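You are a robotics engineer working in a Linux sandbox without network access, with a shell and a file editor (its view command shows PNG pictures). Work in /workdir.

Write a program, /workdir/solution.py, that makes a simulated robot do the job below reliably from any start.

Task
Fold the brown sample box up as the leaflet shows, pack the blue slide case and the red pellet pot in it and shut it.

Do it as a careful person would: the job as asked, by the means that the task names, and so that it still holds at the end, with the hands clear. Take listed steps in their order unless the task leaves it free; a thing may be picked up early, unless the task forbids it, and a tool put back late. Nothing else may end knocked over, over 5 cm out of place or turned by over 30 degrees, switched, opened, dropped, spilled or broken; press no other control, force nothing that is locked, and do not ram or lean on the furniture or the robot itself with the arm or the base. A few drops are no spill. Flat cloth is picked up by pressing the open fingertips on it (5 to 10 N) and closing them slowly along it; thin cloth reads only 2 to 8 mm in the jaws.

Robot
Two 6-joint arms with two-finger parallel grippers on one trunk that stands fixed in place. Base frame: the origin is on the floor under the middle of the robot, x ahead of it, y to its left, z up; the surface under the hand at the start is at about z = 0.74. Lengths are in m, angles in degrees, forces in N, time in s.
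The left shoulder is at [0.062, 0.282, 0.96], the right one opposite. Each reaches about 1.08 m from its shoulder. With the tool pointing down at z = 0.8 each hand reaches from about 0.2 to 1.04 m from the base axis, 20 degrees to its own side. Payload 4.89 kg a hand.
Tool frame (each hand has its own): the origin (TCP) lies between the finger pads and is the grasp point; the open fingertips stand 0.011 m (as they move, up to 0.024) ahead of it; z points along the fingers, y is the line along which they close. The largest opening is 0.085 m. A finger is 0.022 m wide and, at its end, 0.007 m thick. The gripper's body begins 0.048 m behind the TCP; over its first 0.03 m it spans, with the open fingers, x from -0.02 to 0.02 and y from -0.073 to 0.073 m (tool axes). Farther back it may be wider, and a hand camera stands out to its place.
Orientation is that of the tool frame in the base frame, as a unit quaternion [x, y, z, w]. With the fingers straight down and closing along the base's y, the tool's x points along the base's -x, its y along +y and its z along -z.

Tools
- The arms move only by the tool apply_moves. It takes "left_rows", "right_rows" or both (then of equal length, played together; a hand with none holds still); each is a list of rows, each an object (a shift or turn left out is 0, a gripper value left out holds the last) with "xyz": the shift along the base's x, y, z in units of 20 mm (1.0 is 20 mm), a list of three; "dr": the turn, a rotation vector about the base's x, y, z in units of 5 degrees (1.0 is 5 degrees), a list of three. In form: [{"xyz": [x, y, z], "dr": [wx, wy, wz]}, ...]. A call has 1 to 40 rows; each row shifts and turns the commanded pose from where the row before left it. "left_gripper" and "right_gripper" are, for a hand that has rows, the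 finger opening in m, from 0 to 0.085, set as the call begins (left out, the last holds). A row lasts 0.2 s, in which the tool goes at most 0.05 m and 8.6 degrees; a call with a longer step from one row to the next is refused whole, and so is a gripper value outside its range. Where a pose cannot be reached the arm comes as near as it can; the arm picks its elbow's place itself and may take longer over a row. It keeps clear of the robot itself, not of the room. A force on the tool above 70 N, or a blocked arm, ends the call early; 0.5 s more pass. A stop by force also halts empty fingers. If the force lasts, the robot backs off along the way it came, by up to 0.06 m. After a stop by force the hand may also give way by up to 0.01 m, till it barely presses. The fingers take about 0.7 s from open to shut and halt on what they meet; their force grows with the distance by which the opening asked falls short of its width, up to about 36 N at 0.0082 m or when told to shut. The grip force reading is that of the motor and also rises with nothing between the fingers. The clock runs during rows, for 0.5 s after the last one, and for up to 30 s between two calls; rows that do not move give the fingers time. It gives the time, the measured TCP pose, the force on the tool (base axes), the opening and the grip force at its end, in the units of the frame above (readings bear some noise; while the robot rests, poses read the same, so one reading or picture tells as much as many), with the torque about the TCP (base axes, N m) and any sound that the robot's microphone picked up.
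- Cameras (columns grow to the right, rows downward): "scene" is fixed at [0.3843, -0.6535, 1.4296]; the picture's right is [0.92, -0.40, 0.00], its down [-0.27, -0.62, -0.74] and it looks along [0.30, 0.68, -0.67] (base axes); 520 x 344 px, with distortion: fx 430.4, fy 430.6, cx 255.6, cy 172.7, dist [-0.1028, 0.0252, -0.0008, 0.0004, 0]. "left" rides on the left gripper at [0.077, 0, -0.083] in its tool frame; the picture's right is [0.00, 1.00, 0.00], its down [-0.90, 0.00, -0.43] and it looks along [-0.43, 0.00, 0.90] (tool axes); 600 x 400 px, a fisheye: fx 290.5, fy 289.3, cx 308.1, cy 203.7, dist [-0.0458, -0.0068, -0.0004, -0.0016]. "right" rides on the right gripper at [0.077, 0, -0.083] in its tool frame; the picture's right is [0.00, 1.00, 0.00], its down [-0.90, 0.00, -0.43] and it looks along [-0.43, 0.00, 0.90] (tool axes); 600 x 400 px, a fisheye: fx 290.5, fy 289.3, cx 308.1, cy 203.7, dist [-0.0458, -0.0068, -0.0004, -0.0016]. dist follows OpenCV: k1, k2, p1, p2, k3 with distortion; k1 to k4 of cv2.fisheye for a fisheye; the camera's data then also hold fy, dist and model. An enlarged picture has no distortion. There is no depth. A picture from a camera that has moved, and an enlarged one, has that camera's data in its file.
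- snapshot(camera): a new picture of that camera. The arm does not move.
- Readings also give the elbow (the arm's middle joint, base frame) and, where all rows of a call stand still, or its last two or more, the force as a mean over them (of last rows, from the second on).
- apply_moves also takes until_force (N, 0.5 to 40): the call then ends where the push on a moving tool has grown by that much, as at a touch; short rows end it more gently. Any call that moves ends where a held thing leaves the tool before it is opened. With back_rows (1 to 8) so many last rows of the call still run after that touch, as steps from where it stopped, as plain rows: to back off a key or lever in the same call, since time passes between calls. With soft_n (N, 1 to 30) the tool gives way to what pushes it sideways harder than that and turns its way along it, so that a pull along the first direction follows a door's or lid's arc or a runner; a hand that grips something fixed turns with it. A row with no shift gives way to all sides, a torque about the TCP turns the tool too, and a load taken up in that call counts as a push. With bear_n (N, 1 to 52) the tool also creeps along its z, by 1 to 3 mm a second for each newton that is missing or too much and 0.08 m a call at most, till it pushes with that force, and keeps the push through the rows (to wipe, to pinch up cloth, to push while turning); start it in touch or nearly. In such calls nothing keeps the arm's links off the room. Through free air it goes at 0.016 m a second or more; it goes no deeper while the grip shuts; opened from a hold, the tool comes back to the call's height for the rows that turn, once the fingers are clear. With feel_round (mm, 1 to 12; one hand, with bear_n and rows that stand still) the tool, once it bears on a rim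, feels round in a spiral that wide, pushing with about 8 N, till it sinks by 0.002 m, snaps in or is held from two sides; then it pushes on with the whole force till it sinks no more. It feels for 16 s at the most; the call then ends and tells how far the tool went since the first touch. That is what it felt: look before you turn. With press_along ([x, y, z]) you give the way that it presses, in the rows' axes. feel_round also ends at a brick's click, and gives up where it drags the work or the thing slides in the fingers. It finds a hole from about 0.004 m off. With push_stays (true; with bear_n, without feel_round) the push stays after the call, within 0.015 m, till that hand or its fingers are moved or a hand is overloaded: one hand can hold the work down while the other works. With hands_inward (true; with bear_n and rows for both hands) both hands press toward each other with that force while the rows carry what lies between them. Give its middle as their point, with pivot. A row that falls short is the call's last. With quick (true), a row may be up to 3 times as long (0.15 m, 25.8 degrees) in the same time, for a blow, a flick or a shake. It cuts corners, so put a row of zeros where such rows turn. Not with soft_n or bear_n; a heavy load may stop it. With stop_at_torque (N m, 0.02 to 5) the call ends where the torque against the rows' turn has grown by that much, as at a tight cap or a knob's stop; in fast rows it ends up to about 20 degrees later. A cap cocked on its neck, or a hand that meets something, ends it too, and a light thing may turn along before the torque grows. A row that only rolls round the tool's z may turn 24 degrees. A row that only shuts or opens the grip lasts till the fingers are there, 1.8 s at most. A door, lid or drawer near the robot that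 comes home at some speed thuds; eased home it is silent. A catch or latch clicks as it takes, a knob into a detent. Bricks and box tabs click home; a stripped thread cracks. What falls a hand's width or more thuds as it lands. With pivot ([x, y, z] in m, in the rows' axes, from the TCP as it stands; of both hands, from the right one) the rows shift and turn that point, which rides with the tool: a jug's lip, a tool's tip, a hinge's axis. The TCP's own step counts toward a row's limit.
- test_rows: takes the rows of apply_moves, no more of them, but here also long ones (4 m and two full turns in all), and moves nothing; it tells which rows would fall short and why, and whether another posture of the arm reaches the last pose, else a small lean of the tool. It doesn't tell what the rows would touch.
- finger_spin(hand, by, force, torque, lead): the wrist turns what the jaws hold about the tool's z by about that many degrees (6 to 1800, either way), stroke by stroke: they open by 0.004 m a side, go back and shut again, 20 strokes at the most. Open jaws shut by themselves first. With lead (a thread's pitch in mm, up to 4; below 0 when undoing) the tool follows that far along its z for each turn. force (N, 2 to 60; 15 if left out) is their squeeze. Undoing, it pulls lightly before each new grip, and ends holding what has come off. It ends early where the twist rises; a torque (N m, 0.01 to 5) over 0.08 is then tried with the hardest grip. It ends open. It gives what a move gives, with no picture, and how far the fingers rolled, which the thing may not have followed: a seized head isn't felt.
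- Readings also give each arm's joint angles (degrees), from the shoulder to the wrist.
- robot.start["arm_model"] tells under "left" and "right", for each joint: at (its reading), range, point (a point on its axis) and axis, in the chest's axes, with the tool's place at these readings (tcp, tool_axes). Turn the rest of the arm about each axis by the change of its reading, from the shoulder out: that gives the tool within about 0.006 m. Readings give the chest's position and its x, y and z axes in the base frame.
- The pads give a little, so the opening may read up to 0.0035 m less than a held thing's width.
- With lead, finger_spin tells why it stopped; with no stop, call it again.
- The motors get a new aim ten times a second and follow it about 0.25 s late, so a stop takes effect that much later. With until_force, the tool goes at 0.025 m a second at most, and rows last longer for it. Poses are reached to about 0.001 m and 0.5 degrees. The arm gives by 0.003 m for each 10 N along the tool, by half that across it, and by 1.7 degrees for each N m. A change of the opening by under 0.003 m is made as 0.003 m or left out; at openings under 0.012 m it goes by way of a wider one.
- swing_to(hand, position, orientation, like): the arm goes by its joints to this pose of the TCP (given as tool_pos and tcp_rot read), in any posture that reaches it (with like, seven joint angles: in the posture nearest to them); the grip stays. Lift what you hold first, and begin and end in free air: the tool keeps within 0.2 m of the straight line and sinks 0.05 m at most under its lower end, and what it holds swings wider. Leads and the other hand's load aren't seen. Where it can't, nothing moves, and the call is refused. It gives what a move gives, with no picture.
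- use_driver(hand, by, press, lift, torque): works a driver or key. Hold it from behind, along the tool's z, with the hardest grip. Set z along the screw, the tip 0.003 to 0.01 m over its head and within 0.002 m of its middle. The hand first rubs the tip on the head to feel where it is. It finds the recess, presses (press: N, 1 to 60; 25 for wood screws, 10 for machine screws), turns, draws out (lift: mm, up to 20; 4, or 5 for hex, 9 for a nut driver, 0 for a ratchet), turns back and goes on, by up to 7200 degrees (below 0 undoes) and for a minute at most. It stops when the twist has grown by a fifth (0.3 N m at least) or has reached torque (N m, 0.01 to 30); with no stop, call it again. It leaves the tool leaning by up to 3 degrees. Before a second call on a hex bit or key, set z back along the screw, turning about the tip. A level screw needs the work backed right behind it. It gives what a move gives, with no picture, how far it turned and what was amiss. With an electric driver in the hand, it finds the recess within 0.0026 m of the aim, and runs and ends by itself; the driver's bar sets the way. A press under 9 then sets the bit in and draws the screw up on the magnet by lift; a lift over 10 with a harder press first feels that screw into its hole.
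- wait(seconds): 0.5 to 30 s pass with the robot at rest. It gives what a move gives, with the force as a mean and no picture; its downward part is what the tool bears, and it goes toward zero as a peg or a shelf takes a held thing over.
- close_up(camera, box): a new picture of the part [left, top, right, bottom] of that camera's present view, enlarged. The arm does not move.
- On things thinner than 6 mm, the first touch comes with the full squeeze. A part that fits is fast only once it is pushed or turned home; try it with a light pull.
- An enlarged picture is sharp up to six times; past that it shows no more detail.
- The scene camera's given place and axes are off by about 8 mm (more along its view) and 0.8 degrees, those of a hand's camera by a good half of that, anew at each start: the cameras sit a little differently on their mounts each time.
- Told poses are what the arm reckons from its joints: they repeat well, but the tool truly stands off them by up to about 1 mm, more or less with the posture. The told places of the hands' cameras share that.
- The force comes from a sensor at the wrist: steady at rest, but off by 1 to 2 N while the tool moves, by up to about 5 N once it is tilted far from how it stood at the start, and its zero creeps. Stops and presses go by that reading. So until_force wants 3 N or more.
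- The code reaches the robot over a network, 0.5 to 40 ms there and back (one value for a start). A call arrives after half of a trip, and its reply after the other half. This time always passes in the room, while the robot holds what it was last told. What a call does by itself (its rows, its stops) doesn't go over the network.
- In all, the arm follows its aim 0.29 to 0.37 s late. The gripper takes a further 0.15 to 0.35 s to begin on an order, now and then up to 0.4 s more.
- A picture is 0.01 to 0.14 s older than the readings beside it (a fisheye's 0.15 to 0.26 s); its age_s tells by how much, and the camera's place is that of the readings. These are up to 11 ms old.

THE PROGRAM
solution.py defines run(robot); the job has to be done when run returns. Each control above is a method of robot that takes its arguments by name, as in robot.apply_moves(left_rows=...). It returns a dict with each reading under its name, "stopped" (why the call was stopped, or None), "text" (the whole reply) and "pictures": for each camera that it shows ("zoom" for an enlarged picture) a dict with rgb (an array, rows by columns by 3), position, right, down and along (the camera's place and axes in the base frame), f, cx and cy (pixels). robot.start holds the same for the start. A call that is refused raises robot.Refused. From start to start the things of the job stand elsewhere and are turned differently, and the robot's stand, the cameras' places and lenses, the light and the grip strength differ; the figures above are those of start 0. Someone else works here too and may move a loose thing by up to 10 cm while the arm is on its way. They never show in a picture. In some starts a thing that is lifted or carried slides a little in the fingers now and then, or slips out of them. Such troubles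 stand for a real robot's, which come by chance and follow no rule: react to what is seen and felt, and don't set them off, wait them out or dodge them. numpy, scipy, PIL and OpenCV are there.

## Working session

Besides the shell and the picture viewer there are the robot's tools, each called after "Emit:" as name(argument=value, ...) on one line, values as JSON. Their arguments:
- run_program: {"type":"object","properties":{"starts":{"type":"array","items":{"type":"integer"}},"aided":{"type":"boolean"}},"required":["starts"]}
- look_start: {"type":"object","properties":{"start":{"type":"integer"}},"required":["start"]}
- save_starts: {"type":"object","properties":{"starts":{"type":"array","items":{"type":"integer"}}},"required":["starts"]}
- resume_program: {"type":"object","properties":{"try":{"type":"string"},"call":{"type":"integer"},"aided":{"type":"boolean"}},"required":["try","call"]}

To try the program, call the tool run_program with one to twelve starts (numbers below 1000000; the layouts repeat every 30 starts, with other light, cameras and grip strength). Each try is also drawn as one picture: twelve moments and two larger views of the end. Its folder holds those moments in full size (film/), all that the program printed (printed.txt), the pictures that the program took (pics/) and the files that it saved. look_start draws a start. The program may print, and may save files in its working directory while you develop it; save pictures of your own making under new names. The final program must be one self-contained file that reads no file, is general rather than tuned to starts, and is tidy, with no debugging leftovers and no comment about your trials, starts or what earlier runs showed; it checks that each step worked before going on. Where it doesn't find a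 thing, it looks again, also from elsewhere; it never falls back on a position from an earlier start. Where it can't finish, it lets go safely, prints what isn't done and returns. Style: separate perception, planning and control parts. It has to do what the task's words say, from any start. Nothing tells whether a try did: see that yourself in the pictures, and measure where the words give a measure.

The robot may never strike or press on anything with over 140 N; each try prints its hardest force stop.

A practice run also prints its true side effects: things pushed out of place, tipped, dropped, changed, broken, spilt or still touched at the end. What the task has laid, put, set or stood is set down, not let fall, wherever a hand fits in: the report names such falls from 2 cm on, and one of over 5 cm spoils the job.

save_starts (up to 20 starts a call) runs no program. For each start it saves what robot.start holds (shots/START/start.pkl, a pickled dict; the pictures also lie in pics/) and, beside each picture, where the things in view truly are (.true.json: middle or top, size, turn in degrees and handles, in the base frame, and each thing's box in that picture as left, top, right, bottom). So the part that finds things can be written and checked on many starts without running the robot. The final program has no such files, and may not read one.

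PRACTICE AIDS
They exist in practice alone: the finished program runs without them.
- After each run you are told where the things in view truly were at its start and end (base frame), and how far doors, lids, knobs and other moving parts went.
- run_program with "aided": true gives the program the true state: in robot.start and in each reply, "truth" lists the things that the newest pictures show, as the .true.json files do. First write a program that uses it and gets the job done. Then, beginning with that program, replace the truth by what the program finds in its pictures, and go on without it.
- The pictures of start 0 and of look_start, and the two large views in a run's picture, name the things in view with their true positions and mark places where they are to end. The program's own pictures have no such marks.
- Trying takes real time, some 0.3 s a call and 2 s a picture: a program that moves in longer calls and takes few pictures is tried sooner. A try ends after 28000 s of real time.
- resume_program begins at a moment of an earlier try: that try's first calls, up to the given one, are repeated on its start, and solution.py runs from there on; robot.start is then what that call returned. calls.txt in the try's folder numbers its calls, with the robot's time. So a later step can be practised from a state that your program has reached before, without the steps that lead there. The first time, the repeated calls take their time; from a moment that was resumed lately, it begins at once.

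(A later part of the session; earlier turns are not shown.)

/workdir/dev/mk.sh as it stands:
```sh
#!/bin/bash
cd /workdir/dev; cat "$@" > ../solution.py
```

View /workdir/tmp/a.png

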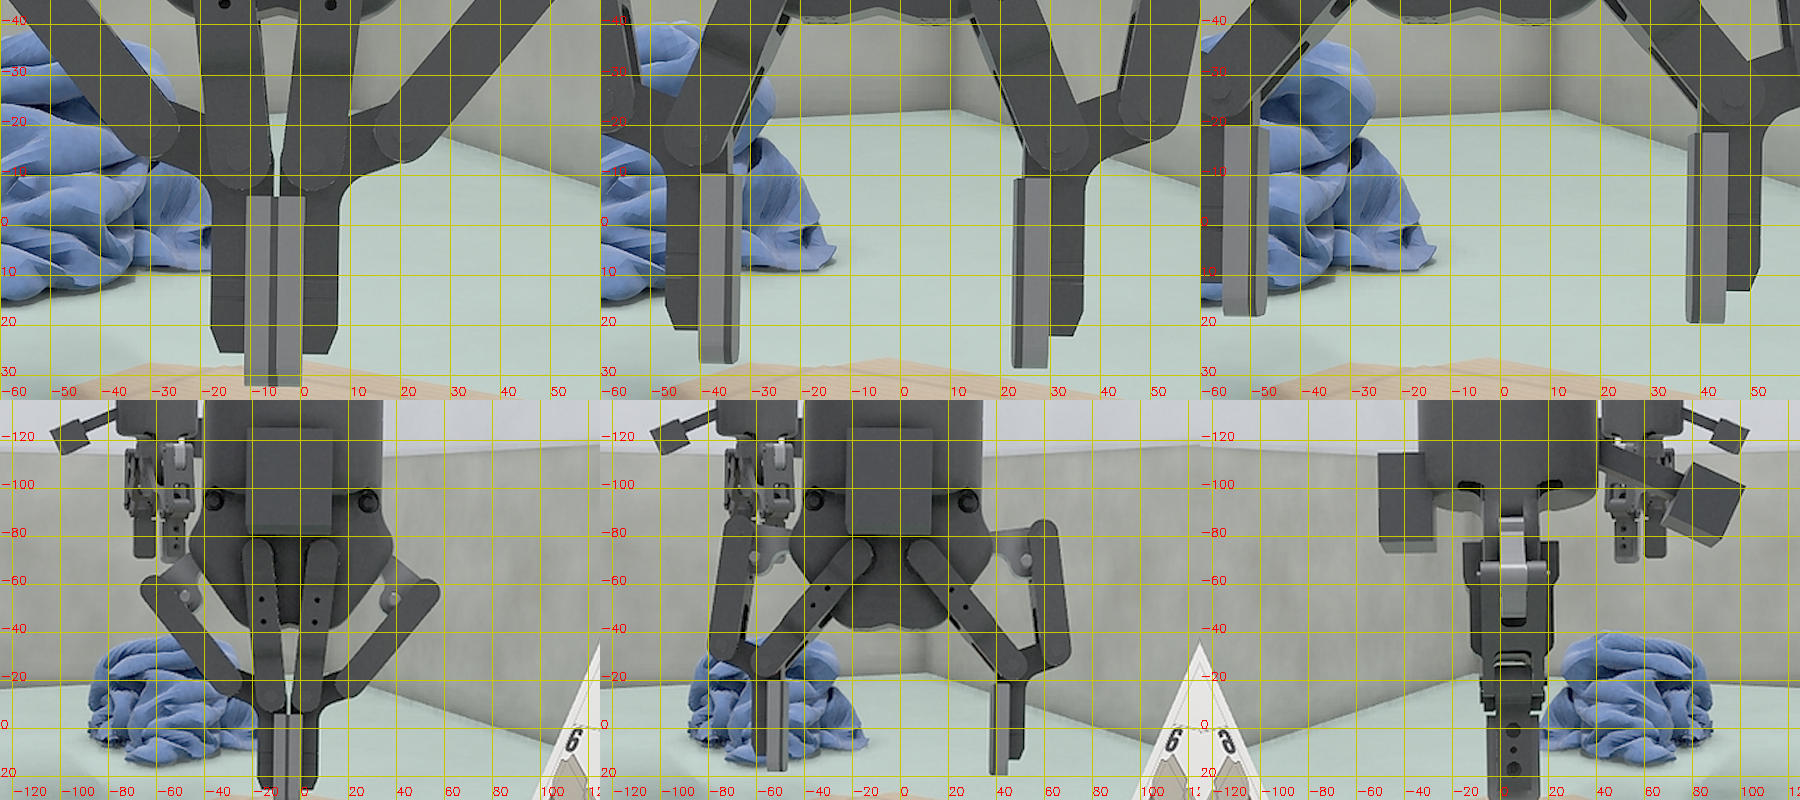

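```bash
cd /workdir; cat > dev/lib1.py <<'EOF'
import numpy as np, cv2, time, pickle
from scipy.spatial.transform import Rotation as Rot
np.set_printoptions(precision=4, suppress=True, linewidth=200)
HANDS=('left','right')
def Rz(a): return Rot.from_euler('z',a,degrees=True).as_matrix()
def Rx(a): return Rot.from_euler('x',a,degrees=True).as_matrix()
def Ry(a): return Rot.from_euler('y',a,degrees=True).as_matrix()
def V(*a): return np.array(a,float)
X,Y,Z=np.eye(3)
def reach(w): return 0.0238-0.05715*(1-np.sqrt(1-(w/2/0.05715-0.106)**2))
def frame(z,x):
    z=z/np.linalg.norm(z); x=x-z*(x@z); x=x/np.linalg.norm(x); return np.stack([x,np.cross(z,x),z],1)
TIP=0.0233
def tip(P,R,t=TIP): return (P-R[:,2]*t,R)
def lean(dirn,a): a=np.radians(a); return -(Z*np.cos(a)+dirn*np.sin(a))
class Hinge:
    def __init__(s,H,u,n,L): s.H,s.u,s.n,s.L=H,u,n,L
    def d(s,th): t=np.radians(th); return np.cos(t)*s.u+np.sin(t)*s.n
    def at(s,r,th,t=0): return s.H+r*s.d(th)+t*s.d(th+90)
    def pad(s,P,psi,w,cam):
        R=frame(-s.d(psi),cam); return (P+s.d(psi)*reach(w)+s.d(psi+90)*w/2,R)
FLAT={'left side':(-.1122,0),'right side':(.1122,0),'front wall':(0,-.087),'back wall':(0,.0872),'lid':(0,.1693),'lid flap':(0,.2469),'left lid wing':(-.102,.1719),'right lid wing':(.102,.1719),'inner wall':(0,-.1346),'wall top':(0,-.1112),'left back ear':(-.112,.0865),'right back ear':(.112,.0865),'left front ear':(-.112,-.0888),'right front ear':(.112,-.0888)}
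PIV={'left side':(-.0915,0),'right side':(.0915,0),'front wall':(0,-.0665),'back wall':(0,.0665)}
SHORT={'left side':'LS','right side':'RS','front wall':'FW','back wall':'BW','lid':'LID','lid flap':'FLAP','left lid wing':'LW','right lid wing':'RW','inner wall':'IW','wall top':'WT','left back ear':'LBE','right back ear':'RBE','left front ear':'LFE','right front ear':'RFE'}
class Dev:
    """all poses given in the box frame (s.C,s.B)"""
    def __init__(s,robot):
        s.robot=robot; s.truth={}; s.r={}; s.C=V(0,0,0); s.B=np.eye(3); s.take(robot.start)
        if 'left_tool_pos' not in s.r: s.take(robot.wait(seconds=0.5))
        s.cmd={h:s.wpose(h) for h in HANDS}; s.scene=None
    def take(s,r):
        s.r.update(r)
        if r.get('pictures'):
          for t in r.get('truth',[]) or []: s.truth[t['name'].replace('brown sample box ','')]=t
        return r
    def wpose(s,h): return np.array(s.r[h+'_tool_pos'],float), Rot.from_quat(s.r[h+'_tcp_rot']).as_matrix()
    def pose(s,h): p,R=s.wpose(h); return (p-s.C)@s.B, s.B.T@R
    def aim(s,h): p,R=s.cmd[h]; return (p-s.C)@s.B, s.B.T@R
    def force(s,h): return np.array(s.r[h+'_wrist_force'],float)@s.B
    def width(s,h): return s.r[h+'_gripper_width']
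    def sync(s,h,k=1.0):
        p,R=s.wpose(h); c,Q=s.cmd[h]
        s.cmd[h]=(c+k*(p-c),Rot.from_rotvec(k*Rot.from_matrix(R@Q.T).as_rotvec()).as_matrix()@Q)
    def go(s,left=None,right=None,step=0.04,turn=8,grip={},free=False,**kw):
        paths={h:p for h,p in (('left',left),('right',right)) if p is not None}
        paths={h:([p] if isinstance(p,tuple) else p) for h,p in paths.items()}
        n=max(len(p) for p in paths.values())
        rows={h:[] for h in paths}
        for i in range(n):
            d={}
            for h,p in paths.items():
                t=p[min(i,len(p)-1)]; t=(s.C+s.B@t[0],s.B@t[1]); c=s.cmd[h]
                d[h]=(t[0]-c[0],np.degrees(Rot.from_matrix(t[1]@c[1].T).as_rotvec())); s.cmd[h]=t
            k=max(1,*[int(np.ceil(max(np.linalg.norm(a)/step,np.linalg.norm(b)/turn)-1e-6)) for a,b in d.values()])
            for h,(a,b) in d.items(): rows[h]+=[{'xyz':list(map(float,a/k/0.02)),'dr':list(map(float,b/k/5))}]*k
        N=len(next(iter(rows.values())))
        for i in range(0,N,40):
            a={h+'_rows':r[i:i+40] for h,r in rows.items()}
            a.update({h+'_gripper':float(g) for h,g in grip.items()})
            r=s.take(s.robot.apply_moves(**a,**kw))
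            if r['stopped']:
                print('   stopped:',r['stopped'])
                for h in paths: s.sync(h)
                return r
        if r['text'].split('\n')[-1][:10]!='chest axes': print('   NOTE',r['text'].split('chest axes')[1].split('\n',1)[1])
        for h in paths:
            e=s.wpose(h)[0]-s.cmd[h][0]
            if free:
                if np.linalg.norm(e)>0.0015: print('   drift',h,np.round(e*1e3,1))
                s.sync(h,0.7 if np.linalg.norm(e)<0.002 else 1)
        return r
    def one(s,h,p,w=None,**k): return s.go(**{h:p},grip={} if w is None else {h:w},**k)
    def setbox(s,flat=True):
        b=s.truth['brown sample box']; a=[(0,0)]; w=[b['centre'][:2]]
        for k,v in s.truth.items():
            if flat and k in FLAT: a.append(FLAT[k]); w.append(v['centre'][:2])
            if k in PIV: a.append(PIV[k]); w.append(v['pivot'][:2])
        a=np.array(a)@[1,1j]; w=np.array(w)@[1,1j]
        r=((w-w.mean())*np.conj(a-a.mean())).sum(); r/=abs(r); c=w.mean()-r*a.mean()
        if len(a)<3: r=np.exp(1j*np.radians(b['yaw'])); c=w[0]
        s.C=V(c.real,c.imag,0.74); s.B=Rz(np.degrees(np.angle(r))); print('box',s.C,np.degrees(np.angle(r)))
    def rep(s,tag='',hands=HANDS):
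        print(tag,*['%s tip%s F%s w%.1f'%(h[0],np.round((s.pose(h)[0]+s.pose(h)[1][:,2]*reach(s.width(h)))*1e3,1),np.round(s.force(h),1),s.width(h)*1e3) for h in hands])
    def ang(s,cam,box=None,only=None):
        r=s.take(s.robot.close_up(camera=cam,box=box) if box else s.robot.snapshot(camera=cam))
        print('     ',' '.join('%s %.1f'%(SHORT[t['name'][17:]],t['now']) for t in sorted(r.get('truth',[]),key=lambda t:t['name']) if abs(t.get('now',0))>0.7),*[(np.round((t['centre']-s.C)@s.B*1e3),t['yaw'],t['tilt']) for t in r.get('truth',[]) if t['name']=='brown sample box'])
    def fresh(s,flat=False):
        s.truth={}
        for c in ('scene','left','right'): s.take(s.robot.snapshot(camera=c))
        s.setbox(flat)
def other(h): return HANDS[h=='left']
def out(h): return -X if h=='left' else X
def holdpose(h,x,y,z,tilt=25):
    return tip(V(x,y,z+0.003+0.011*np.sin(np.radians(tilt))),frame(lean(out(h),tilt),out(h)))
def hold(A,h,x,y,N=30,tilt=25):
    A.one(h,[holdpose(h,x,y,0.08,tilt),holdpose(h,x,y,0.008,tilt)],0,free=True); F0=A.force(h)
    A.one(h,holdpose(h,x,y,-N/3000,tilt),step=0.004); print('hold',A.force(h)-F0)
def prelift(A,hand,h,cam,path=None,top=45,N0=12,w=0.085,psi=86):
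    P=lambda p: h.pad(p,psi,w,cam)
    A.one(hand,[P(h.at(h.L+0.008,0,0.06)),P(h.at(h.L+0.008,0,0.004))],w,free=True); F0=A.force(hand)
    z=-0.002
    for i in range(5):
        A.one(hand,P(h.at(h.L+0.008,0,z)),step=0.005); f=(A.force(hand)-F0)@h.n
        if f>1.5: break
        z-=0.001
    p,R=A.pose(hand); z0=(p-P(h.at(h.L+0.008,0,-0.0015))[0])@h.n
    d=N0/4500
    for i in range(5):
        A.one(hand,P(h.at(h.L-d,0,z)),step=0.004)
        N=(A.force(hand)-F0)@h.u; print('  table z %.1f cmd %.1f f %.1f; d %.1f N %.1f'%(z0*1e3,(z+0.0015)*1e3,f,d*1e3,N))
        if N>N0-1.5: break
        d+=(N0-N)/4500
    A.one(hand,[P(h.at(h.L-d,t,z*0.5-0.00075)) for t in range(5,top+1,5)],step=0.004)
    A.rep('  lifted',[hand])
    A.one(hand,P(h.at(h.L+0.016,top-15,-0.002)),step=0.01)
def push(h,th,w,cam,inset=0.010):
    psi=min(82,max(65,th+5))
    return h.pad(h.at(h.L,th,-0.0015)-h.d(psi)*inset if th<psi else h.at(h.L-inset,th,-0.0015),psi,w,cam)
def foldflat(A,hand,h,cam,top,dwell=0,w=0.05):
    prelift(A,hand,h,cam)
    A.one(hand,[h.pad(h.at(h.L+0.012,0,0.002),65,w,cam)],w,step=0.01)
    A.one(hand,[h.pad(h.at(h.L,0,0.001),65,w,cam)]+[push(h,t,w,cam) for t in np.linspace(25,top,14)],step=0.008); A.rep('  top',[hand]); A.ang(hand)
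    if dwell: A.take(A.robot.wait(seconds=dwell))
    A.one(hand,[push(h,t,w,cam) for t in np.linspace(top,top*0.38,8)],step=0.012)
    p,R=A.aim(hand); A.one(hand,[(p+h.u*0.005,R),(p+h.u*0.005+Z*0.06,R)],free=True); A.ang(hand)
def up(A,h,z=0.07):
    p,R=A.aim(h); A.one(h,(p+Z*z,R),free=True)
def ear(A,hand,sy,side,top=165):
    "closed fingers, vertical, narrow side leading"
    sx=out(hand)[0]; s=Hinge(V(sx*0.0915,sy*0.0632,0.0015),sx*X,Z,0.0415)
    def P(th,z):
        a=np.interp(th,[0,60,120,180],[side+8,side+8,side,side-5])
        e=Hinge(s.at(0.02,a),sy*Y,s.d(a+90),0.05)
        c=e.at(0.033,th,-0.0015-0.008); c[2]=z
        return tip(c,frame(-Z,-Y*0+sx*X))
    p0,R=P(0,0.012); p0=p0+sx*X*0.022
    A.one(hand,[(p0+Z*0.06,R),(p0,R)],0,free=True)
    A.one(hand,[P(t,0.012) for t in np.linspace(0,top,14)],step=0.008); A.rep('  ear',[hand]); A.ang(hand)
    A.one(hand,[P(t,0.012) for t in np.linspace(top,top*0.4,6)],step=0.015)
    up(A,hand,0.06); A.ang(hand)
EOF
cat > dev/e2.py <<'EOF'
def run(robot):
    A=Dev(robot); A.setbox()
    for hand,top in (('left',140),('right',170)):
        o=other(hand); sx=out(hand)[0]
        h=Hinge(V(sx*0.0915,0,0.0015),sx*X,Z,0.0415)
        A.go(**{hand:h.pad(h.at(h.L+0.008,0,0.09),86,0.085,-Y),o:holdpose(o,-sx*0.05,0,0.09)},grip={hand:0.085,o:0},free=True)
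        hold(A,o,-sx*0.05,0)
        foldflat(A,hand,h,-Y,top)
        up(A,o)
    A.ang('scene')
EOF
dev/mk.sh lib1.py e2.py
```

```text
(no output)
```

Emit:
run_program(starts=[1], aided=true)

```text
start 1: the program ran to its end; ended at 53 s after 35 calls; force stops 0; side effects: none; picture: runs/015_start1/film.png
truly, at the start (base frame, m): brown sample box middle [0.472, 0.139, 0.741], turned -105.0 degrees; blue slide case middle [0.569, -0.28, 0.753], turned -143.0 degrees; brown sample box inside top [0.473, 0.139, 0.743], turned -105.0 degrees; red pellet pot middle [0.528, -0.217, 0.753], turned -157.0 degrees; grey sample tray middle [0.548, -0.247, 0.744], turned -147.0 degrees; brown sample box left back ear middle [0.584, 0.225, 0.741], turned to 0.0 degrees (shut 90.0, open 0.0); brown sample box left side middle [0.501, 0.247, 0.741], turned to 0.0 degrees (shut 90.0, open 0.0); brown sample box left lid wing middle [0.664, 0.193, 0.741], turned to 0.0 degrees (shut 90.0, open 0.0); yellow lens cloth middle [0.63, -0.482, 0.762], its own corners [[0.596, -0.401, 0.741], [0.587, -0.474, 0.758], [0.646, -0.615, 0.741], [0.599, -0.498, 0.768]], 18% lying open; brown sample box back wall middle [0.556, 0.116, 0.741], turned to -0.0 degrees (shut 90.0, open 0.0); brown sample box lid middle [0.635, 0.095, 0.741], turned to -0.0 degrees (shut 90.0, open 0.0); brown sample box left front ear middle [0.415, 0.27, 0.741], turned to -0.0 degrees (shut 90.0, open 0.0); brown sample box front wall middle [0.387, 0.162, 0.741], turned to -0.0 degrees (shut 90.0, open 0.0); brown sample box lid flap middle [0.71, 0.075, 0.741], turned to 0.0 degrees (shut 90.0, open 0.0); brown sample box wall top middle [0.364, 0.168, 0.741], turned to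 -0.0 degrees (shut 90.0, open 0.0); brown sample box right back ear middle [0.526, 0.009, 0.741], turned to 0.0 degrees (shut 90.0, open 0.0)
truly, at the end (base frame, m): brown sample box middle [0.472, 0.139, 0.742], turned -105.0 degrees; blue slide case middle [0.569, -0.28, 0.753], turned -143.0 degrees; brown sample box inside top [0.474, 0.139, 0.743], turned -105.0 degrees; red pellet pot middle [0.528, -0.217, 0.753], turned -157.0 degrees; brown sample box left side middle [0.498, 0.235, 0.761], turned to 68.2 degrees (shut 90.0, open 0.0); brown sample box right side middle [0.448, 0.046, 0.762], turned to 75.8 degrees (shut 90.0, open 0.0); brown sample box left back ear middle [0.581, 0.213, 0.76], turned to -0.1 degrees (shut 90.0, open 0.0); brown sample box left front ear middle [0.412, 0.258, 0.76], turned to -0.1 degrees (shut 90.0, open 0.0); brown sample box right back ear middle [0.528, 0.017, 0.76], turned to -17.6 degrees (shut 90.0, open 0.0); brown sample box right front ear middle [0.361, 0.061, 0.759], turned to -17.6 degrees (shut 90.0, open 0.0); brown sample box front wall middle [0.388, 0.162, 0.742], turned to 0.0 degrees (shut 90.0, open 0.0); brown sample box back wall middle [0.557, 0.117, 0.742], turned to -0.0 degrees (shut 90.0, open 0.0); brown sample box wall top middle [0.365, 0.168, 0.742], turned to -0.0 degrees (shut 90.0, open 0.0); brown sample box inner wall middle [0.342, 0.174, 0.742], turned to -0.0 degrees (shut 90.0, open 0.0); brown sample box left lid wing middle [0.665, 0.194, 0.742], turned to 0.0 degrees (shut 90.0, open 0.0); brown sample box lid middle [0.636, 0.096, 0.741], turned to 0.0 degrees (shut 90.0, open 0.0)
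truly, parts that move: brown sample box left back ear turns from 90 (shut) to 0 (open) degrees: 0 at the start, -0.1 to 0 on the way, -0.1 at the end; brown sample box left side turns from 90 (shut) to 0 (open) degrees: 0 at the start, 0 to 134.2 on the way, 68.2 at the end; brown sample box left lid wing turns from 90 (shut) to 0 (open) degrees: 0 at the start, 0 to 0 on the way, 0 at the end; brown sample box back wall turns from 90 (shut) to 0 (open) degrees: -0 at the start, -0 to -0 on the way, -0 at the end; brown sample box lid turns from 90 (shut) to 0 (open) degrees: -0 at the start, -0 to -0 on the way, 0 at the end; brown sample box left front ear turns from 90 (shut) to 0 (open) degrees: -0 at the start, -0.1 to -0 on the way, -0.1 at the end; brown sample box front wall turns from 90 (shut) to 0 (open) degrees: -0 at the start, -0 to -0 on the way, 0 at the end; brown sample box lid flap turns from 90 (shut) to 0 (open) degrees: 0 at the start, 0 to 0 on the way, 0 at the end
box [0.4715 0.139  0.74  ] -105.03202609244374
hold [ 1.3084 -4.101  20.2   ]
  table z 0.1 cmd -0.5 f 2.3; d 2.7 N 4.9
  table z 0.1 cmd -0.5 f 2.3; d 4.2 N 10.4
  table z 0.1 cmd -0.5 f 2.3; d 4.6 N 10.5
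  lifted l tip[-79.1  -0.2  29.9] F[-6.6  1.  -0.7] w85.5
  top l tip[-44.5  -0.2  27.6] F[-2.1 -0.6  4.5] w50.4
      LS 134.2 (array([1., 1., 1.]), -105.0, 0)
      LS 68.2 (array([1., 1., 1.]), -105.0, 0)
hold [ 1.4998 -6.7417 29.7   ]
  table z -0.0 cmd -0.5 f 3.6; d 2.7 N 10.3
  table z -0.0 cmd -0.5 f 3.6; d 3.0 N 10.4
  table z -0.0 cmd -0.5 f 3.6; d 3.4 N 11.9
  lifted r tip[79.7  0.6 29.5] F[8.4 2.4 1.5] w85.5
  top r tip[38.9  0.1 22. ] F[14.7 -4.1 22.7] w52.8
      LS 68.2 RBE -26.6 RFE -26.7 RS 147.2 (array([-0.,  1.,  1.]), -105.0, 0)
      LS 68.2 RBE -17.6 RFE -17.6 RS 75.8 (array([-0.,  1.,  1.]), -105.0, 0)
      LS 68.2 RBE -17.6 RFE -17.6 RS 75.8 (array([-0.,  0.,  2.]), -105.0, 0)
```

```bash
cd /workdir; ls; ls dev runs; cat dev/lib1.py; cat dev/e2.py; cat dev/mk.sh dev/mont.py dev/cam.py
```

```text
dev
pics
runs
shots
solution.py
start0
tmp
dev:
cam.py
e1.py
e2.py
lib0.py
lib1.py
mk.sh
mont.py

runs:
002_start1
003_start1
004_start1
005_start1
006_start1
007_start1
008_start1
009_start1
010_start1
011_start1
012_start1
013_start1
014_start18
015_start1
import numpy as np, cv2, time, pickle
from scipy.spatial.transform import Rotation as Rot
np.set_printoptions(precision=4, suppress=True, linewidth=200)
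HANDS=('left','right')
def Rz(a): return Rot.from_euler('z',a,degrees=True).as_matrix()
def Rx(a): return Rot.from_euler('x',a,degrees=True).as_matrix()
def Ry(a): return Rot.from_euler('y',a,degrees=True).as_matrix()
def V(*a): return np.array(a,float)
X,Y,Z=np.eye(3)
def reach(w): return 0.0238-0.05715*(1-np.sqrt(1-(w/2/0.05715-0.106)**2))
def frame(z,x):
    z=z/np.linalg.norm(z); x=x-z*(x@z); x=x/np.linalg.norm(x); return np.stack([x,np.cross(z,x),z],1)
TIP=0.0233
def tip(P,R,t=TIP): return (P-R[:,2]*t,R)
def lean(dirn,a): a=np.radians(a); return -(Z*np.cos(a)+dirn*np.sin(a))
class Hinge:
    def __init__(s,H,u,n,L): s.H,s.u,s.n,s.L=H,u,n,L
    def d(s,th): t=np.radians(th); return np.cos(t)*s.u+np.sin(t)*s.n
    def at(s,r,th,t=0): return s.H+r*s.d(th)+t*s.d(th+90)
    def pad(s,P,psi,w,cam):
        R=frame(-s.d(psi),cam); return (P+s.d(psi)*reach(w)+s.d(psi+90)*w/2,R)
FLAT={'left side':(-.1122,0),'right side':(.1122,0),'front wall':(0,-.087),'back wall':(0,.0872),'lid':(0,.1693),'lid flap':(0,.2469),'left lid wing':(-.102,.1719),'right lid wing':(.102,.1719),'inner wall':(0,-.1346),'wall top':(0,-.1112),'left back ear':(-.112,.0865),'right back ear':(.112,.0865),'left front ear':(-.112,-.0888),'right front ear':(.112,-.0888)}
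PIV={'left side':(-.0915,0),'right side':(.0915,0),'front wall':(0,-.0665),'back wall':(0,.0665)}
SHORT={'left side':'LS','right side':'RS','front wall':'FW','back wall':'BW','lid':'LID','lid flap':'FLAP','left lid wing':'LW','right lid wing':'RW','inner wall':'IW','wall top':'WT','left back ear':'LBE','right back ear':'RBE','left front ear':'LFE','right front ear':'RFE'}
class Dev:
    """all poses given in the box frame (s.C,s.B)"""
    def __init__(s,robot):
        s.robot=robot; s.truth={}; s.r={}; s.C=V(0,0,0); s.B=np.eye(3); s.take(robot.start)
        if 'left_tool_pos' not in s.r: s.take(robot.wait(seconds=0.5))
        s.cmd={h:s.wpose(h) for h in HANDS}; s.scene=None
    def take(s,r):
        s.r.update(r)
        if r.get('pictures'):
          for t in r.get('truth',[]) or []: s.truth[t['name'].replace('brown sample box ','')]=t
        return r
    def wpose(s,h): return np.array(s.r[h+'_tool_pos'],float), Rot.from_quat(s.r[h+'_tcp_rot']).as_matrix()
    def pose(s,h): p,R=s.wpose(h); return (p-s.C)@s.B, s.B.T@R
    def aim(s,h): p,R=s.cmd[h]; return (p-s.C)@s.B, s.B.T@R
    def force(s,h): return np.array(s.r[h+'_wrist_force'],float)@s.B
    def width(s,h): return s.r[h+'_gripper_width']
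    def sync(s,h,k=1.0):
        p,R=s.wpose(h); c,Q=s.cmd[h]
        s.cmd[h]=(c+k*(p-c),Rot.from_rotvec(k*Rot.from_matrix(R@Q.T).as_rotvec()).as_matrix()@Q)
    def go(s,left=None,right=None,step=0.04,turn=8,grip={},free=False,**kw):
        paths={h:p for h,p in (('left',left),('right',right)) if p is not None}
        paths={h:([p] if isinstance(p,tuple) else p) for h,p in paths.items()}
        n=max(len(p) for p in paths.values())
        rows={h:[] for h in paths}
        for i in range(n):
            d={}
            for h,p in paths.items():
                t=p[min(i,len(p)-1)]; t=(s.C+s.B@t[0],s.B@t[1]); c=s.cmd[h]
                d[h]=(t[0]-c[0],np.degrees(Rot.from_matrix(t[1]@c[1].T).as_rotvec())); s.cmd[h]=t
            k=max(1,*[int(np.ceil(max(np.linalg.norm(a)/step,np.linalg.norm(b)/turn)-1e-6)) for a,b in d.values()])
            for h,(a,b) in d.items(): rows[h]+=[{'xyz':list(map(float,a/k/0.02)),'dr':list(map(float,b/k/5))}]*k
        N=len(next(iter(rows.values())))
        for i in range(0,N,40):
            a={h+'_rows':r[i:i+40] for h,r in rows.items()}
            a.update({h+'_gripper':float(g) for h,g in grip.items()})
            r=s.take(s.robot.apply_moves(**a,**kw))
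            if r['stopped']:
                print('   stopped:',r['stopped'])
                for h in paths: s.sync(h)
                return r
        if r['text'].split('\n')[-1][:10]!='chest axes': print('   NOTE',r['text'].split('chest axes')[1].split('\n',1)[1])
        for h in paths:
            e=s.wpose(h)[0]-s.cmd[h][0]
            if free:
                if np.linalg.norm(e)>0.0015: print('   drift',h,np.round(e*1e3,1))
                s.sync(h,0.7 if np.linalg.norm(e)<0.002 else 1)
        return r
    def one(s,h,p,w=None,**k): return s.go(**{h:p},grip={} if w is None else {h:w},**k)
    def setbox(s,flat=True):
        b=s.truth['brown sample box']; a=[(0,0)]; w=[b['centre'][:2]]
        for k,v in s.truth.items():
            if flat and k in FLAT: a.append(FLAT[k]); w.append(v['centre'][:2])
            if k in PIV: a.append(PIV[k]); w.append(v['pivot'][:2])
        a=np.array(a)@[1,1j]; w=np.array(w)@[1,1j]
        r=((w-w.mean())*np.conj(a-a.mean())).sum(); r/=abs(r); c=w.mean()-r*a.mean()
        if len(a)<3: r=np.exp(1j*np.radians(b['yaw'])); c=w[0]
        s.C=V(c.real,c.imag,0.74); s.B=Rz(np.degrees(np.angle(r))); print('box',s.C,np.degrees(np.angle(r)))
    def rep(s,tag='',hands=HANDS):
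        print(tag,*['%s tip%s F%s w%.1f'%(h[0],np.round((s.pose(h)[0]+s.pose(h)[1][:,2]*reach(s.width(h)))*1e3,1),np.round(s.force(h),1),s.width(h)*1e3) for h in hands])
    def ang(s,cam,box=None,only=None):
        r=s.take(s.robot.close_up(camera=cam,box=box) if box else s.robot.snapshot(camera=cam))
        print('     ',' '.join('%s %.1f'%(SHORT[t['name'][17:]],t['now']) for t in sorted(r.get('truth',[]),key=lambda t:t['name']) if abs(t.get('now',0))>0.7),*[(np.round((t['centre']-s.C)@s.B*1e3),t['yaw'],t['tilt']) for t in r.get('truth',[]) if t['name']=='brown sample box'])
    def fresh(s,flat=False):
        s.truth={}
        for c in ('scene','left','right'): s.take(s.robot.snapshot(camera=c))
        s.setbox(flat)
def other(h): return HANDS[h=='left']
def out(h): return -X if h=='left' else X
def holdpose(h,x,y,z,tilt=25):
    return tip(V(x,y,z+0.003+0.011*np.sin(np.radians(tilt))),frame(lean(out(h),tilt),out(h)))
def hold(A,h,x,y,N=30,tilt=25):
    A.one(h,[holdpose(h,x,y,0.08,tilt),holdpose(h,x,y,0.008,tilt)],0,free=True); F0=A.force(h)
    A.one(h,holdpose(h,x,y,-N/3000,tilt),step=0.004); print('hold',A.force(h)-F0)
def prelift(A,hand,h,cam,path=None,top=45,N0=12,w=0.085,psi=86):
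    P=lambda p: h.pad(p,psi,w,cam)
    A.one(hand,[P(h.at(h.L+0.008,0,0.06)),P(h.at(h.L+0.008,0,0.004))],w,free=True); F0=A.force(hand)
    z=-0.002
    for i in range(5):
        A.one(hand,P(h.at(h.L+0.008,0,z)),step=0.005); f=(A.force(hand)-F0)@h.n
        if f>1.5: break
        z-=0.001
    p,R=A.pose(hand); z0=(p-P(h.at(h.L+0.008,0,-0.0015))[0])@h.n
    d=N0/4500
    for i in range(5):
        A.one(hand,P(h.at(h.L-d,0,z)),step=0.004)
        N=(A.force(hand)-F0)@h.u; print('  table z %.1f cmd %.1f f %.1f; d %.1f N %.1f'%(z0*1e3,(z+0.0015)*1e3,f,d*1e3,N))
        if N>N0-1.5: break
        d+=(N0-N)/4500
    A.one(hand,[P(h.at(h.L-d,t,z*0.5-0.00075)) for t in range(5,top+1,5)],step=0.004)
    A.rep('  lifted',[hand])
    A.one(hand,P(h.at(h.L+0.016,top-15,-0.002)),step=0.01)
def push(h,th,w,cam,inset=0.010):
    psi=min(82,max(65,th+5))
    return h.pad(h.at(h.L,th,-0.0015)-h.d(psi)*inset if th<psi else h.at(h.L-inset,th,-0.0015),psi,w,cam)
def foldflat(A,hand,h,cam,top,dwell=0,w=0.05):
    prelift(A,hand,h,cam)
    A.one(hand,[h.pad(h.at(h.L+0.012,0,0.002),65,w,cam)],w,step=0.01)
    A.one(hand,[h.pad(h.at(h.L,0,0.001),65,w,cam)]+[push(h,t,w,cam) for t in np.linspace(25,top,14)],step=0.008); A.rep('  top',[hand]); A.ang(hand)
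    if dwell: A.take(A.robot.wait(seconds=dwell))
    A.one(hand,[push(h,t,w,cam) for t in np.linspace(top,top*0.38,8)],step=0.012)
    p,R=A.aim(hand); A.one(hand,[(p+h.u*0.005,R),(p+h.u*0.005+Z*0.06,R)],free=True); A.ang(hand)
def up(A,h,z=0.07):
    p,R=A.aim(h); A.one(h,(p+Z*z,R),free=True)
def ear(A,hand,sy,side,top=165):
    "closed fingers, vertical, narrow side leading"
    sx=out(hand)[0]; s=Hinge(V(sx*0.0915,sy*0.0632,0.0015),sx*X,Z,0.0415)
    def P(th,z):
        a=np.interp(th,[0,60,120,180],[side+8,side+8,side,side-5])
        e=Hinge(s.at(0.02,a),sy*Y,s.d(a+90),0.05)
        c=e.at(0.033,th,-0.0015-0.008); c[2]=z
        return tip(c,frame(-Z,-Y*0+sx*X))
    p0,R=P(0,0.012); p0=p0+sx*X*0.022
    A.one(hand,[(p0+Z*0.06,R),(p0,R)],0,free=True)
    A.one(hand,[P(t,0.012) for t in np.linspace(0,top,14)],step=0.008); A.rep('  ear',[hand]); A.ang(hand)
    A.one(hand,[P(t,0.012) for t in np.linspace(top,top*0.4,6)],step=0.015)
    up(A,hand,0.06); A.ang(hand)
def run(robot):
    A=Dev(robot); A.setbox()
    for hand,top in (('left',140),('right',170)):
        o=other(hand); sx=out(hand)[0]
        h=Hinge(V(sx*0.0915,0,0.0015),sx*X,Z,0.0415)
        A.go(**{hand:h.pad(h.at(h.L+0.008,0,0.09),86,0.085,-Y),o:holdpose(o,-sx*0.05,0,0.09)},grip={hand:0.085,o:0},free=True)
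        hold(A,o,-sx*0.05,0)
        foldflat(A,hand,h,-Y,top)
        up(A,o)
    A.ang('scene')
#!/bin/bash
cd /workdir/dev; cat "$@" > ../solution.py
import sys,glob,cv2,numpy as np
# usage: mont.py rundir pattern [cols] [scale] [from] [to]
d=sys.argv[1]; pat=sys.argv[2]; cols=int(sys.argv[3]) if len(sys.argv)>3 else 3; sc=float(sys.argv[4]) if len(sys.argv)>4 else 1
if not d.startswith('runs'): d=sorted(glob.glob('/workdir/runs/%s*'%d))[-1] if d!='last' else sorted(glob.glob('/workdir/runs/*'))[-1]
fs=sorted(glob.glob(f'{d}/pics/*{pat}*.png')) or sorted(glob.glob(f'{d}/*{pat}*.png'))
if len(sys.argv)>5: fs=fs[int(sys.argv[5]):int(sys.argv[6]) if len(sys.argv)>6 else None]
ims=[]
for f in fs:
    i=cv2.imread(f); i=cv2.resize(i,(int(520*sc),int(347*sc)),interpolation=cv2.INTER_AREA if sc<1 else cv2.INTER_CUBIC); cv2.putText(i,f.split('/')[-1][:-4],(3,14),0,0.5,(0,255,255),1); ims.append(i)
while len(ims)%cols: ims.append(0*ims[0])
cv2.imwrite('/workdir/tmp/a.png',np.vstack([np.hstack(ims[i:i+cols]) for i in range(0,len(ims),cols)])); print(d,len(fs))
import numpy as np, cv2, json, pickle
def project(c,P):
    d=np.asarray(P,float)-np.array(c['position'])
    x=d@np.array(c['right']);y=d@np.array(c['down']);z=d@np.array(c['along'])
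    m=c.get('model'); fy=c.get('fy',c['f'])
    if m=='fisheye':
        r=np.hypot(x,y)+1e-12; t=np.arctan2(r,z); k=c['dist']; t2=t*t
        s=t*(1+t2*(k[0]+t2*(k[1]+t2*(k[2]+t2*k[3]))))/r; ok=t<1.1
        a,b=x*s,y*s
    else:
        ok=z>0.01; z=np.where(ok,z,1); a,b=x/z,y/z
        if m=='radial':
            k1,k2,p1,p2,k3=c['dist']; r2=a*a+b*b; g=1+r2*(k1+r2*(k2+r2*k3)); ok&=r2<1
            a,b=a*g+2*p1*a*b+p2*(r2+2*a*a),b*g+p1*(r2+2*b*b)+2*p2*a*b
    return c['cx']+c['f']*a,c['cy']+fy*b,ok
def top(c,xr=(0.15,1.1),yr=(-0.7,0.8),S=300,z=0.742):
    X,Y=np.meshgrid(np.arange(xr[1],xr[0],-1/S),np.arange(yr[1],yr[0],-1/S),indexing='ij')
    u,v,ok=project(c,np.stack([X,Y,0*X+z],-1))
    h,w=c['rgb'].shape[:2]; ok&=(u>0)&(v>0)&(u<w-1)&(v<h-1)
    return cv2.remap(c['rgb'],u.astype('f'),v.astype('f'),cv2.INTER_LINEAR)*ok[...,None],ok
```

View /workdir/start0/pics/000_scene.png

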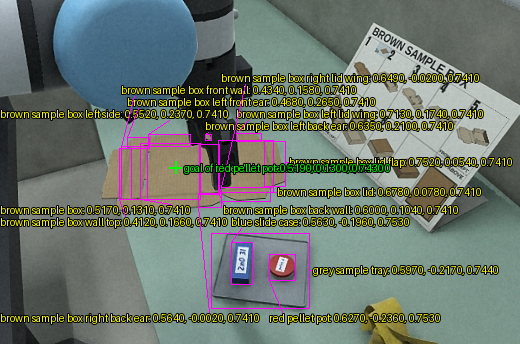

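```bash
cd /workdir; ls tmp pics runs/002_start1/pics runs/015_start1 runs/015_start1/pics; cat runs/015_start1/printed.txt; cat runs/015_start1/calls.txt | cut -c1-200
```

```text
pics:

runs/002_start1/pics:
000_left.json
000_left.png
000_right.json
000_right.png
000_scene.json
000_scene.png
001_zoom.json
001_zoom.png
002_zoom.json
002_zoom.png
003_zoom.json
003_zoom.png
004_zoom.json
004_zoom.png
005_zoom.json
005_zoom.png
006_zoom.json
006_zoom.png
007_zoom.json
007_zoom.png
008_zoom.json
008_zoom.png

runs/015_start1:
calls.txt
film
film.png
pics
printed.txt
solution.py

runs/015_start1/pics:
000_left.json
000_left.png
000_right.json
000_right.png
000_scene.json
000_scene.png
016_left.json
016_left.png
020_left.json
020_left.png
038_right.json
038_right.png
041_right.json
041_right.png
043_scene.json
043_scene.png

tmp:
a.png
b.png
m_left0.png
m_left1.png
m_right0.png
m_right1.png
m_scene0.png
m_scene1.png
rect.py
rect_raw.png
t.py
box [0.4715 0.139  0.74  ] -105.03202609244374
hold [ 1.3084 -4.101  20.2   ]
  table z 0.1 cmd -0.5 f 2.3; d 2.7 N 4.9
  table z 0.1 cmd -0.5 f 2.3; d 4.2 N 10.4
  table z 0.1 cmd -0.5 f 2.3; d 4.6 N 10.5
  lifted l tip[-79.1  -0.2  29.9] F[-6.6  1.  -0.7] w85.5
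  top l tip[-44.5  -0.2  27.6] F[-2.1 -0.6  4.5] w50.4
      LS 134.2 (array([1., 1., 1.]), -105.0, 0)
      LS 68.2 (array([1., 1., 1.]), -105.0, 0)
hold [ 1.4998 -6.7417 29.7   ]
  table z -0.0 cmd -0.5 f 3.6; d 2.7 N 10.3
  table z -0.0 cmd -0.5 f 3.6; d 3.0 N 10.4
  table z -0.0 cmd -0.5 f 3.6; d 3.4 N 11.9
  lifted r tip[79.7  0.6 29.5] F[8.4 2.4 1.5] w85.5
  top r tip[38.9  0.1 22. ] F[14.7 -4.1 22.7] w52.8
      LS 68.2 RBE -26.6 RFE -26.7 RS 147.2 (array([-0.,  1.,  1.]), -105.0, 0)
      LS 68.2 RBE -17.6 RFE -17.6 RS 75.8 (array([-0.,  1.,  1.]), -105.0, 0)
      LS 68.2 RBE -17.6 RFE -17.6 RS 75.8 (array([-0.,  0.,  2.]), -105.0, 0)
1 2.8 s apply_moves
2 4.0 s apply_moves
3 5.7 s apply_moves
4 7.0 s apply_moves
5 8.0 s apply_moves
6 9.3 s apply_moves
7 10.2 s apply_moves
8 11.0 s apply_moves
9 13.4 s apply_moves
10 14.6 s apply_moves
11 16.0 s apply_moves
12 20.4 s apply_moves
13 20.4 s snapshot
14 22.8 s apply_moves
15 24.0 s apply_moves
16 24.0 s snapshot
17 25.1 s apply_moves
18 28.1 s apply_moves
19 29.3 s apply_moves
20 30.9 s apply_moves
21 32.1 s apply_moves
22 34.0 s apply_moves
23 35.2 s apply_moves
24 36.0 s apply_moves
25 36.8 s apply_moves
26 39.2 s apply_moves
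27 41.3 s apply_moves
28 42.7 s apply_moves
29 47.7 s apply_moves
30 47.7 s snapshot
31 50.1 s apply_moves
32 51.5 s apply_moves
33 51.5 s snapshot
34 52.5 s apply_moves
35 52.5 s snapshot
```

```bash
cd /workdir; python3 dev/mont.py 002 zoom 3 1.2
```

```text
/workdir/runs/002_start1 8
```

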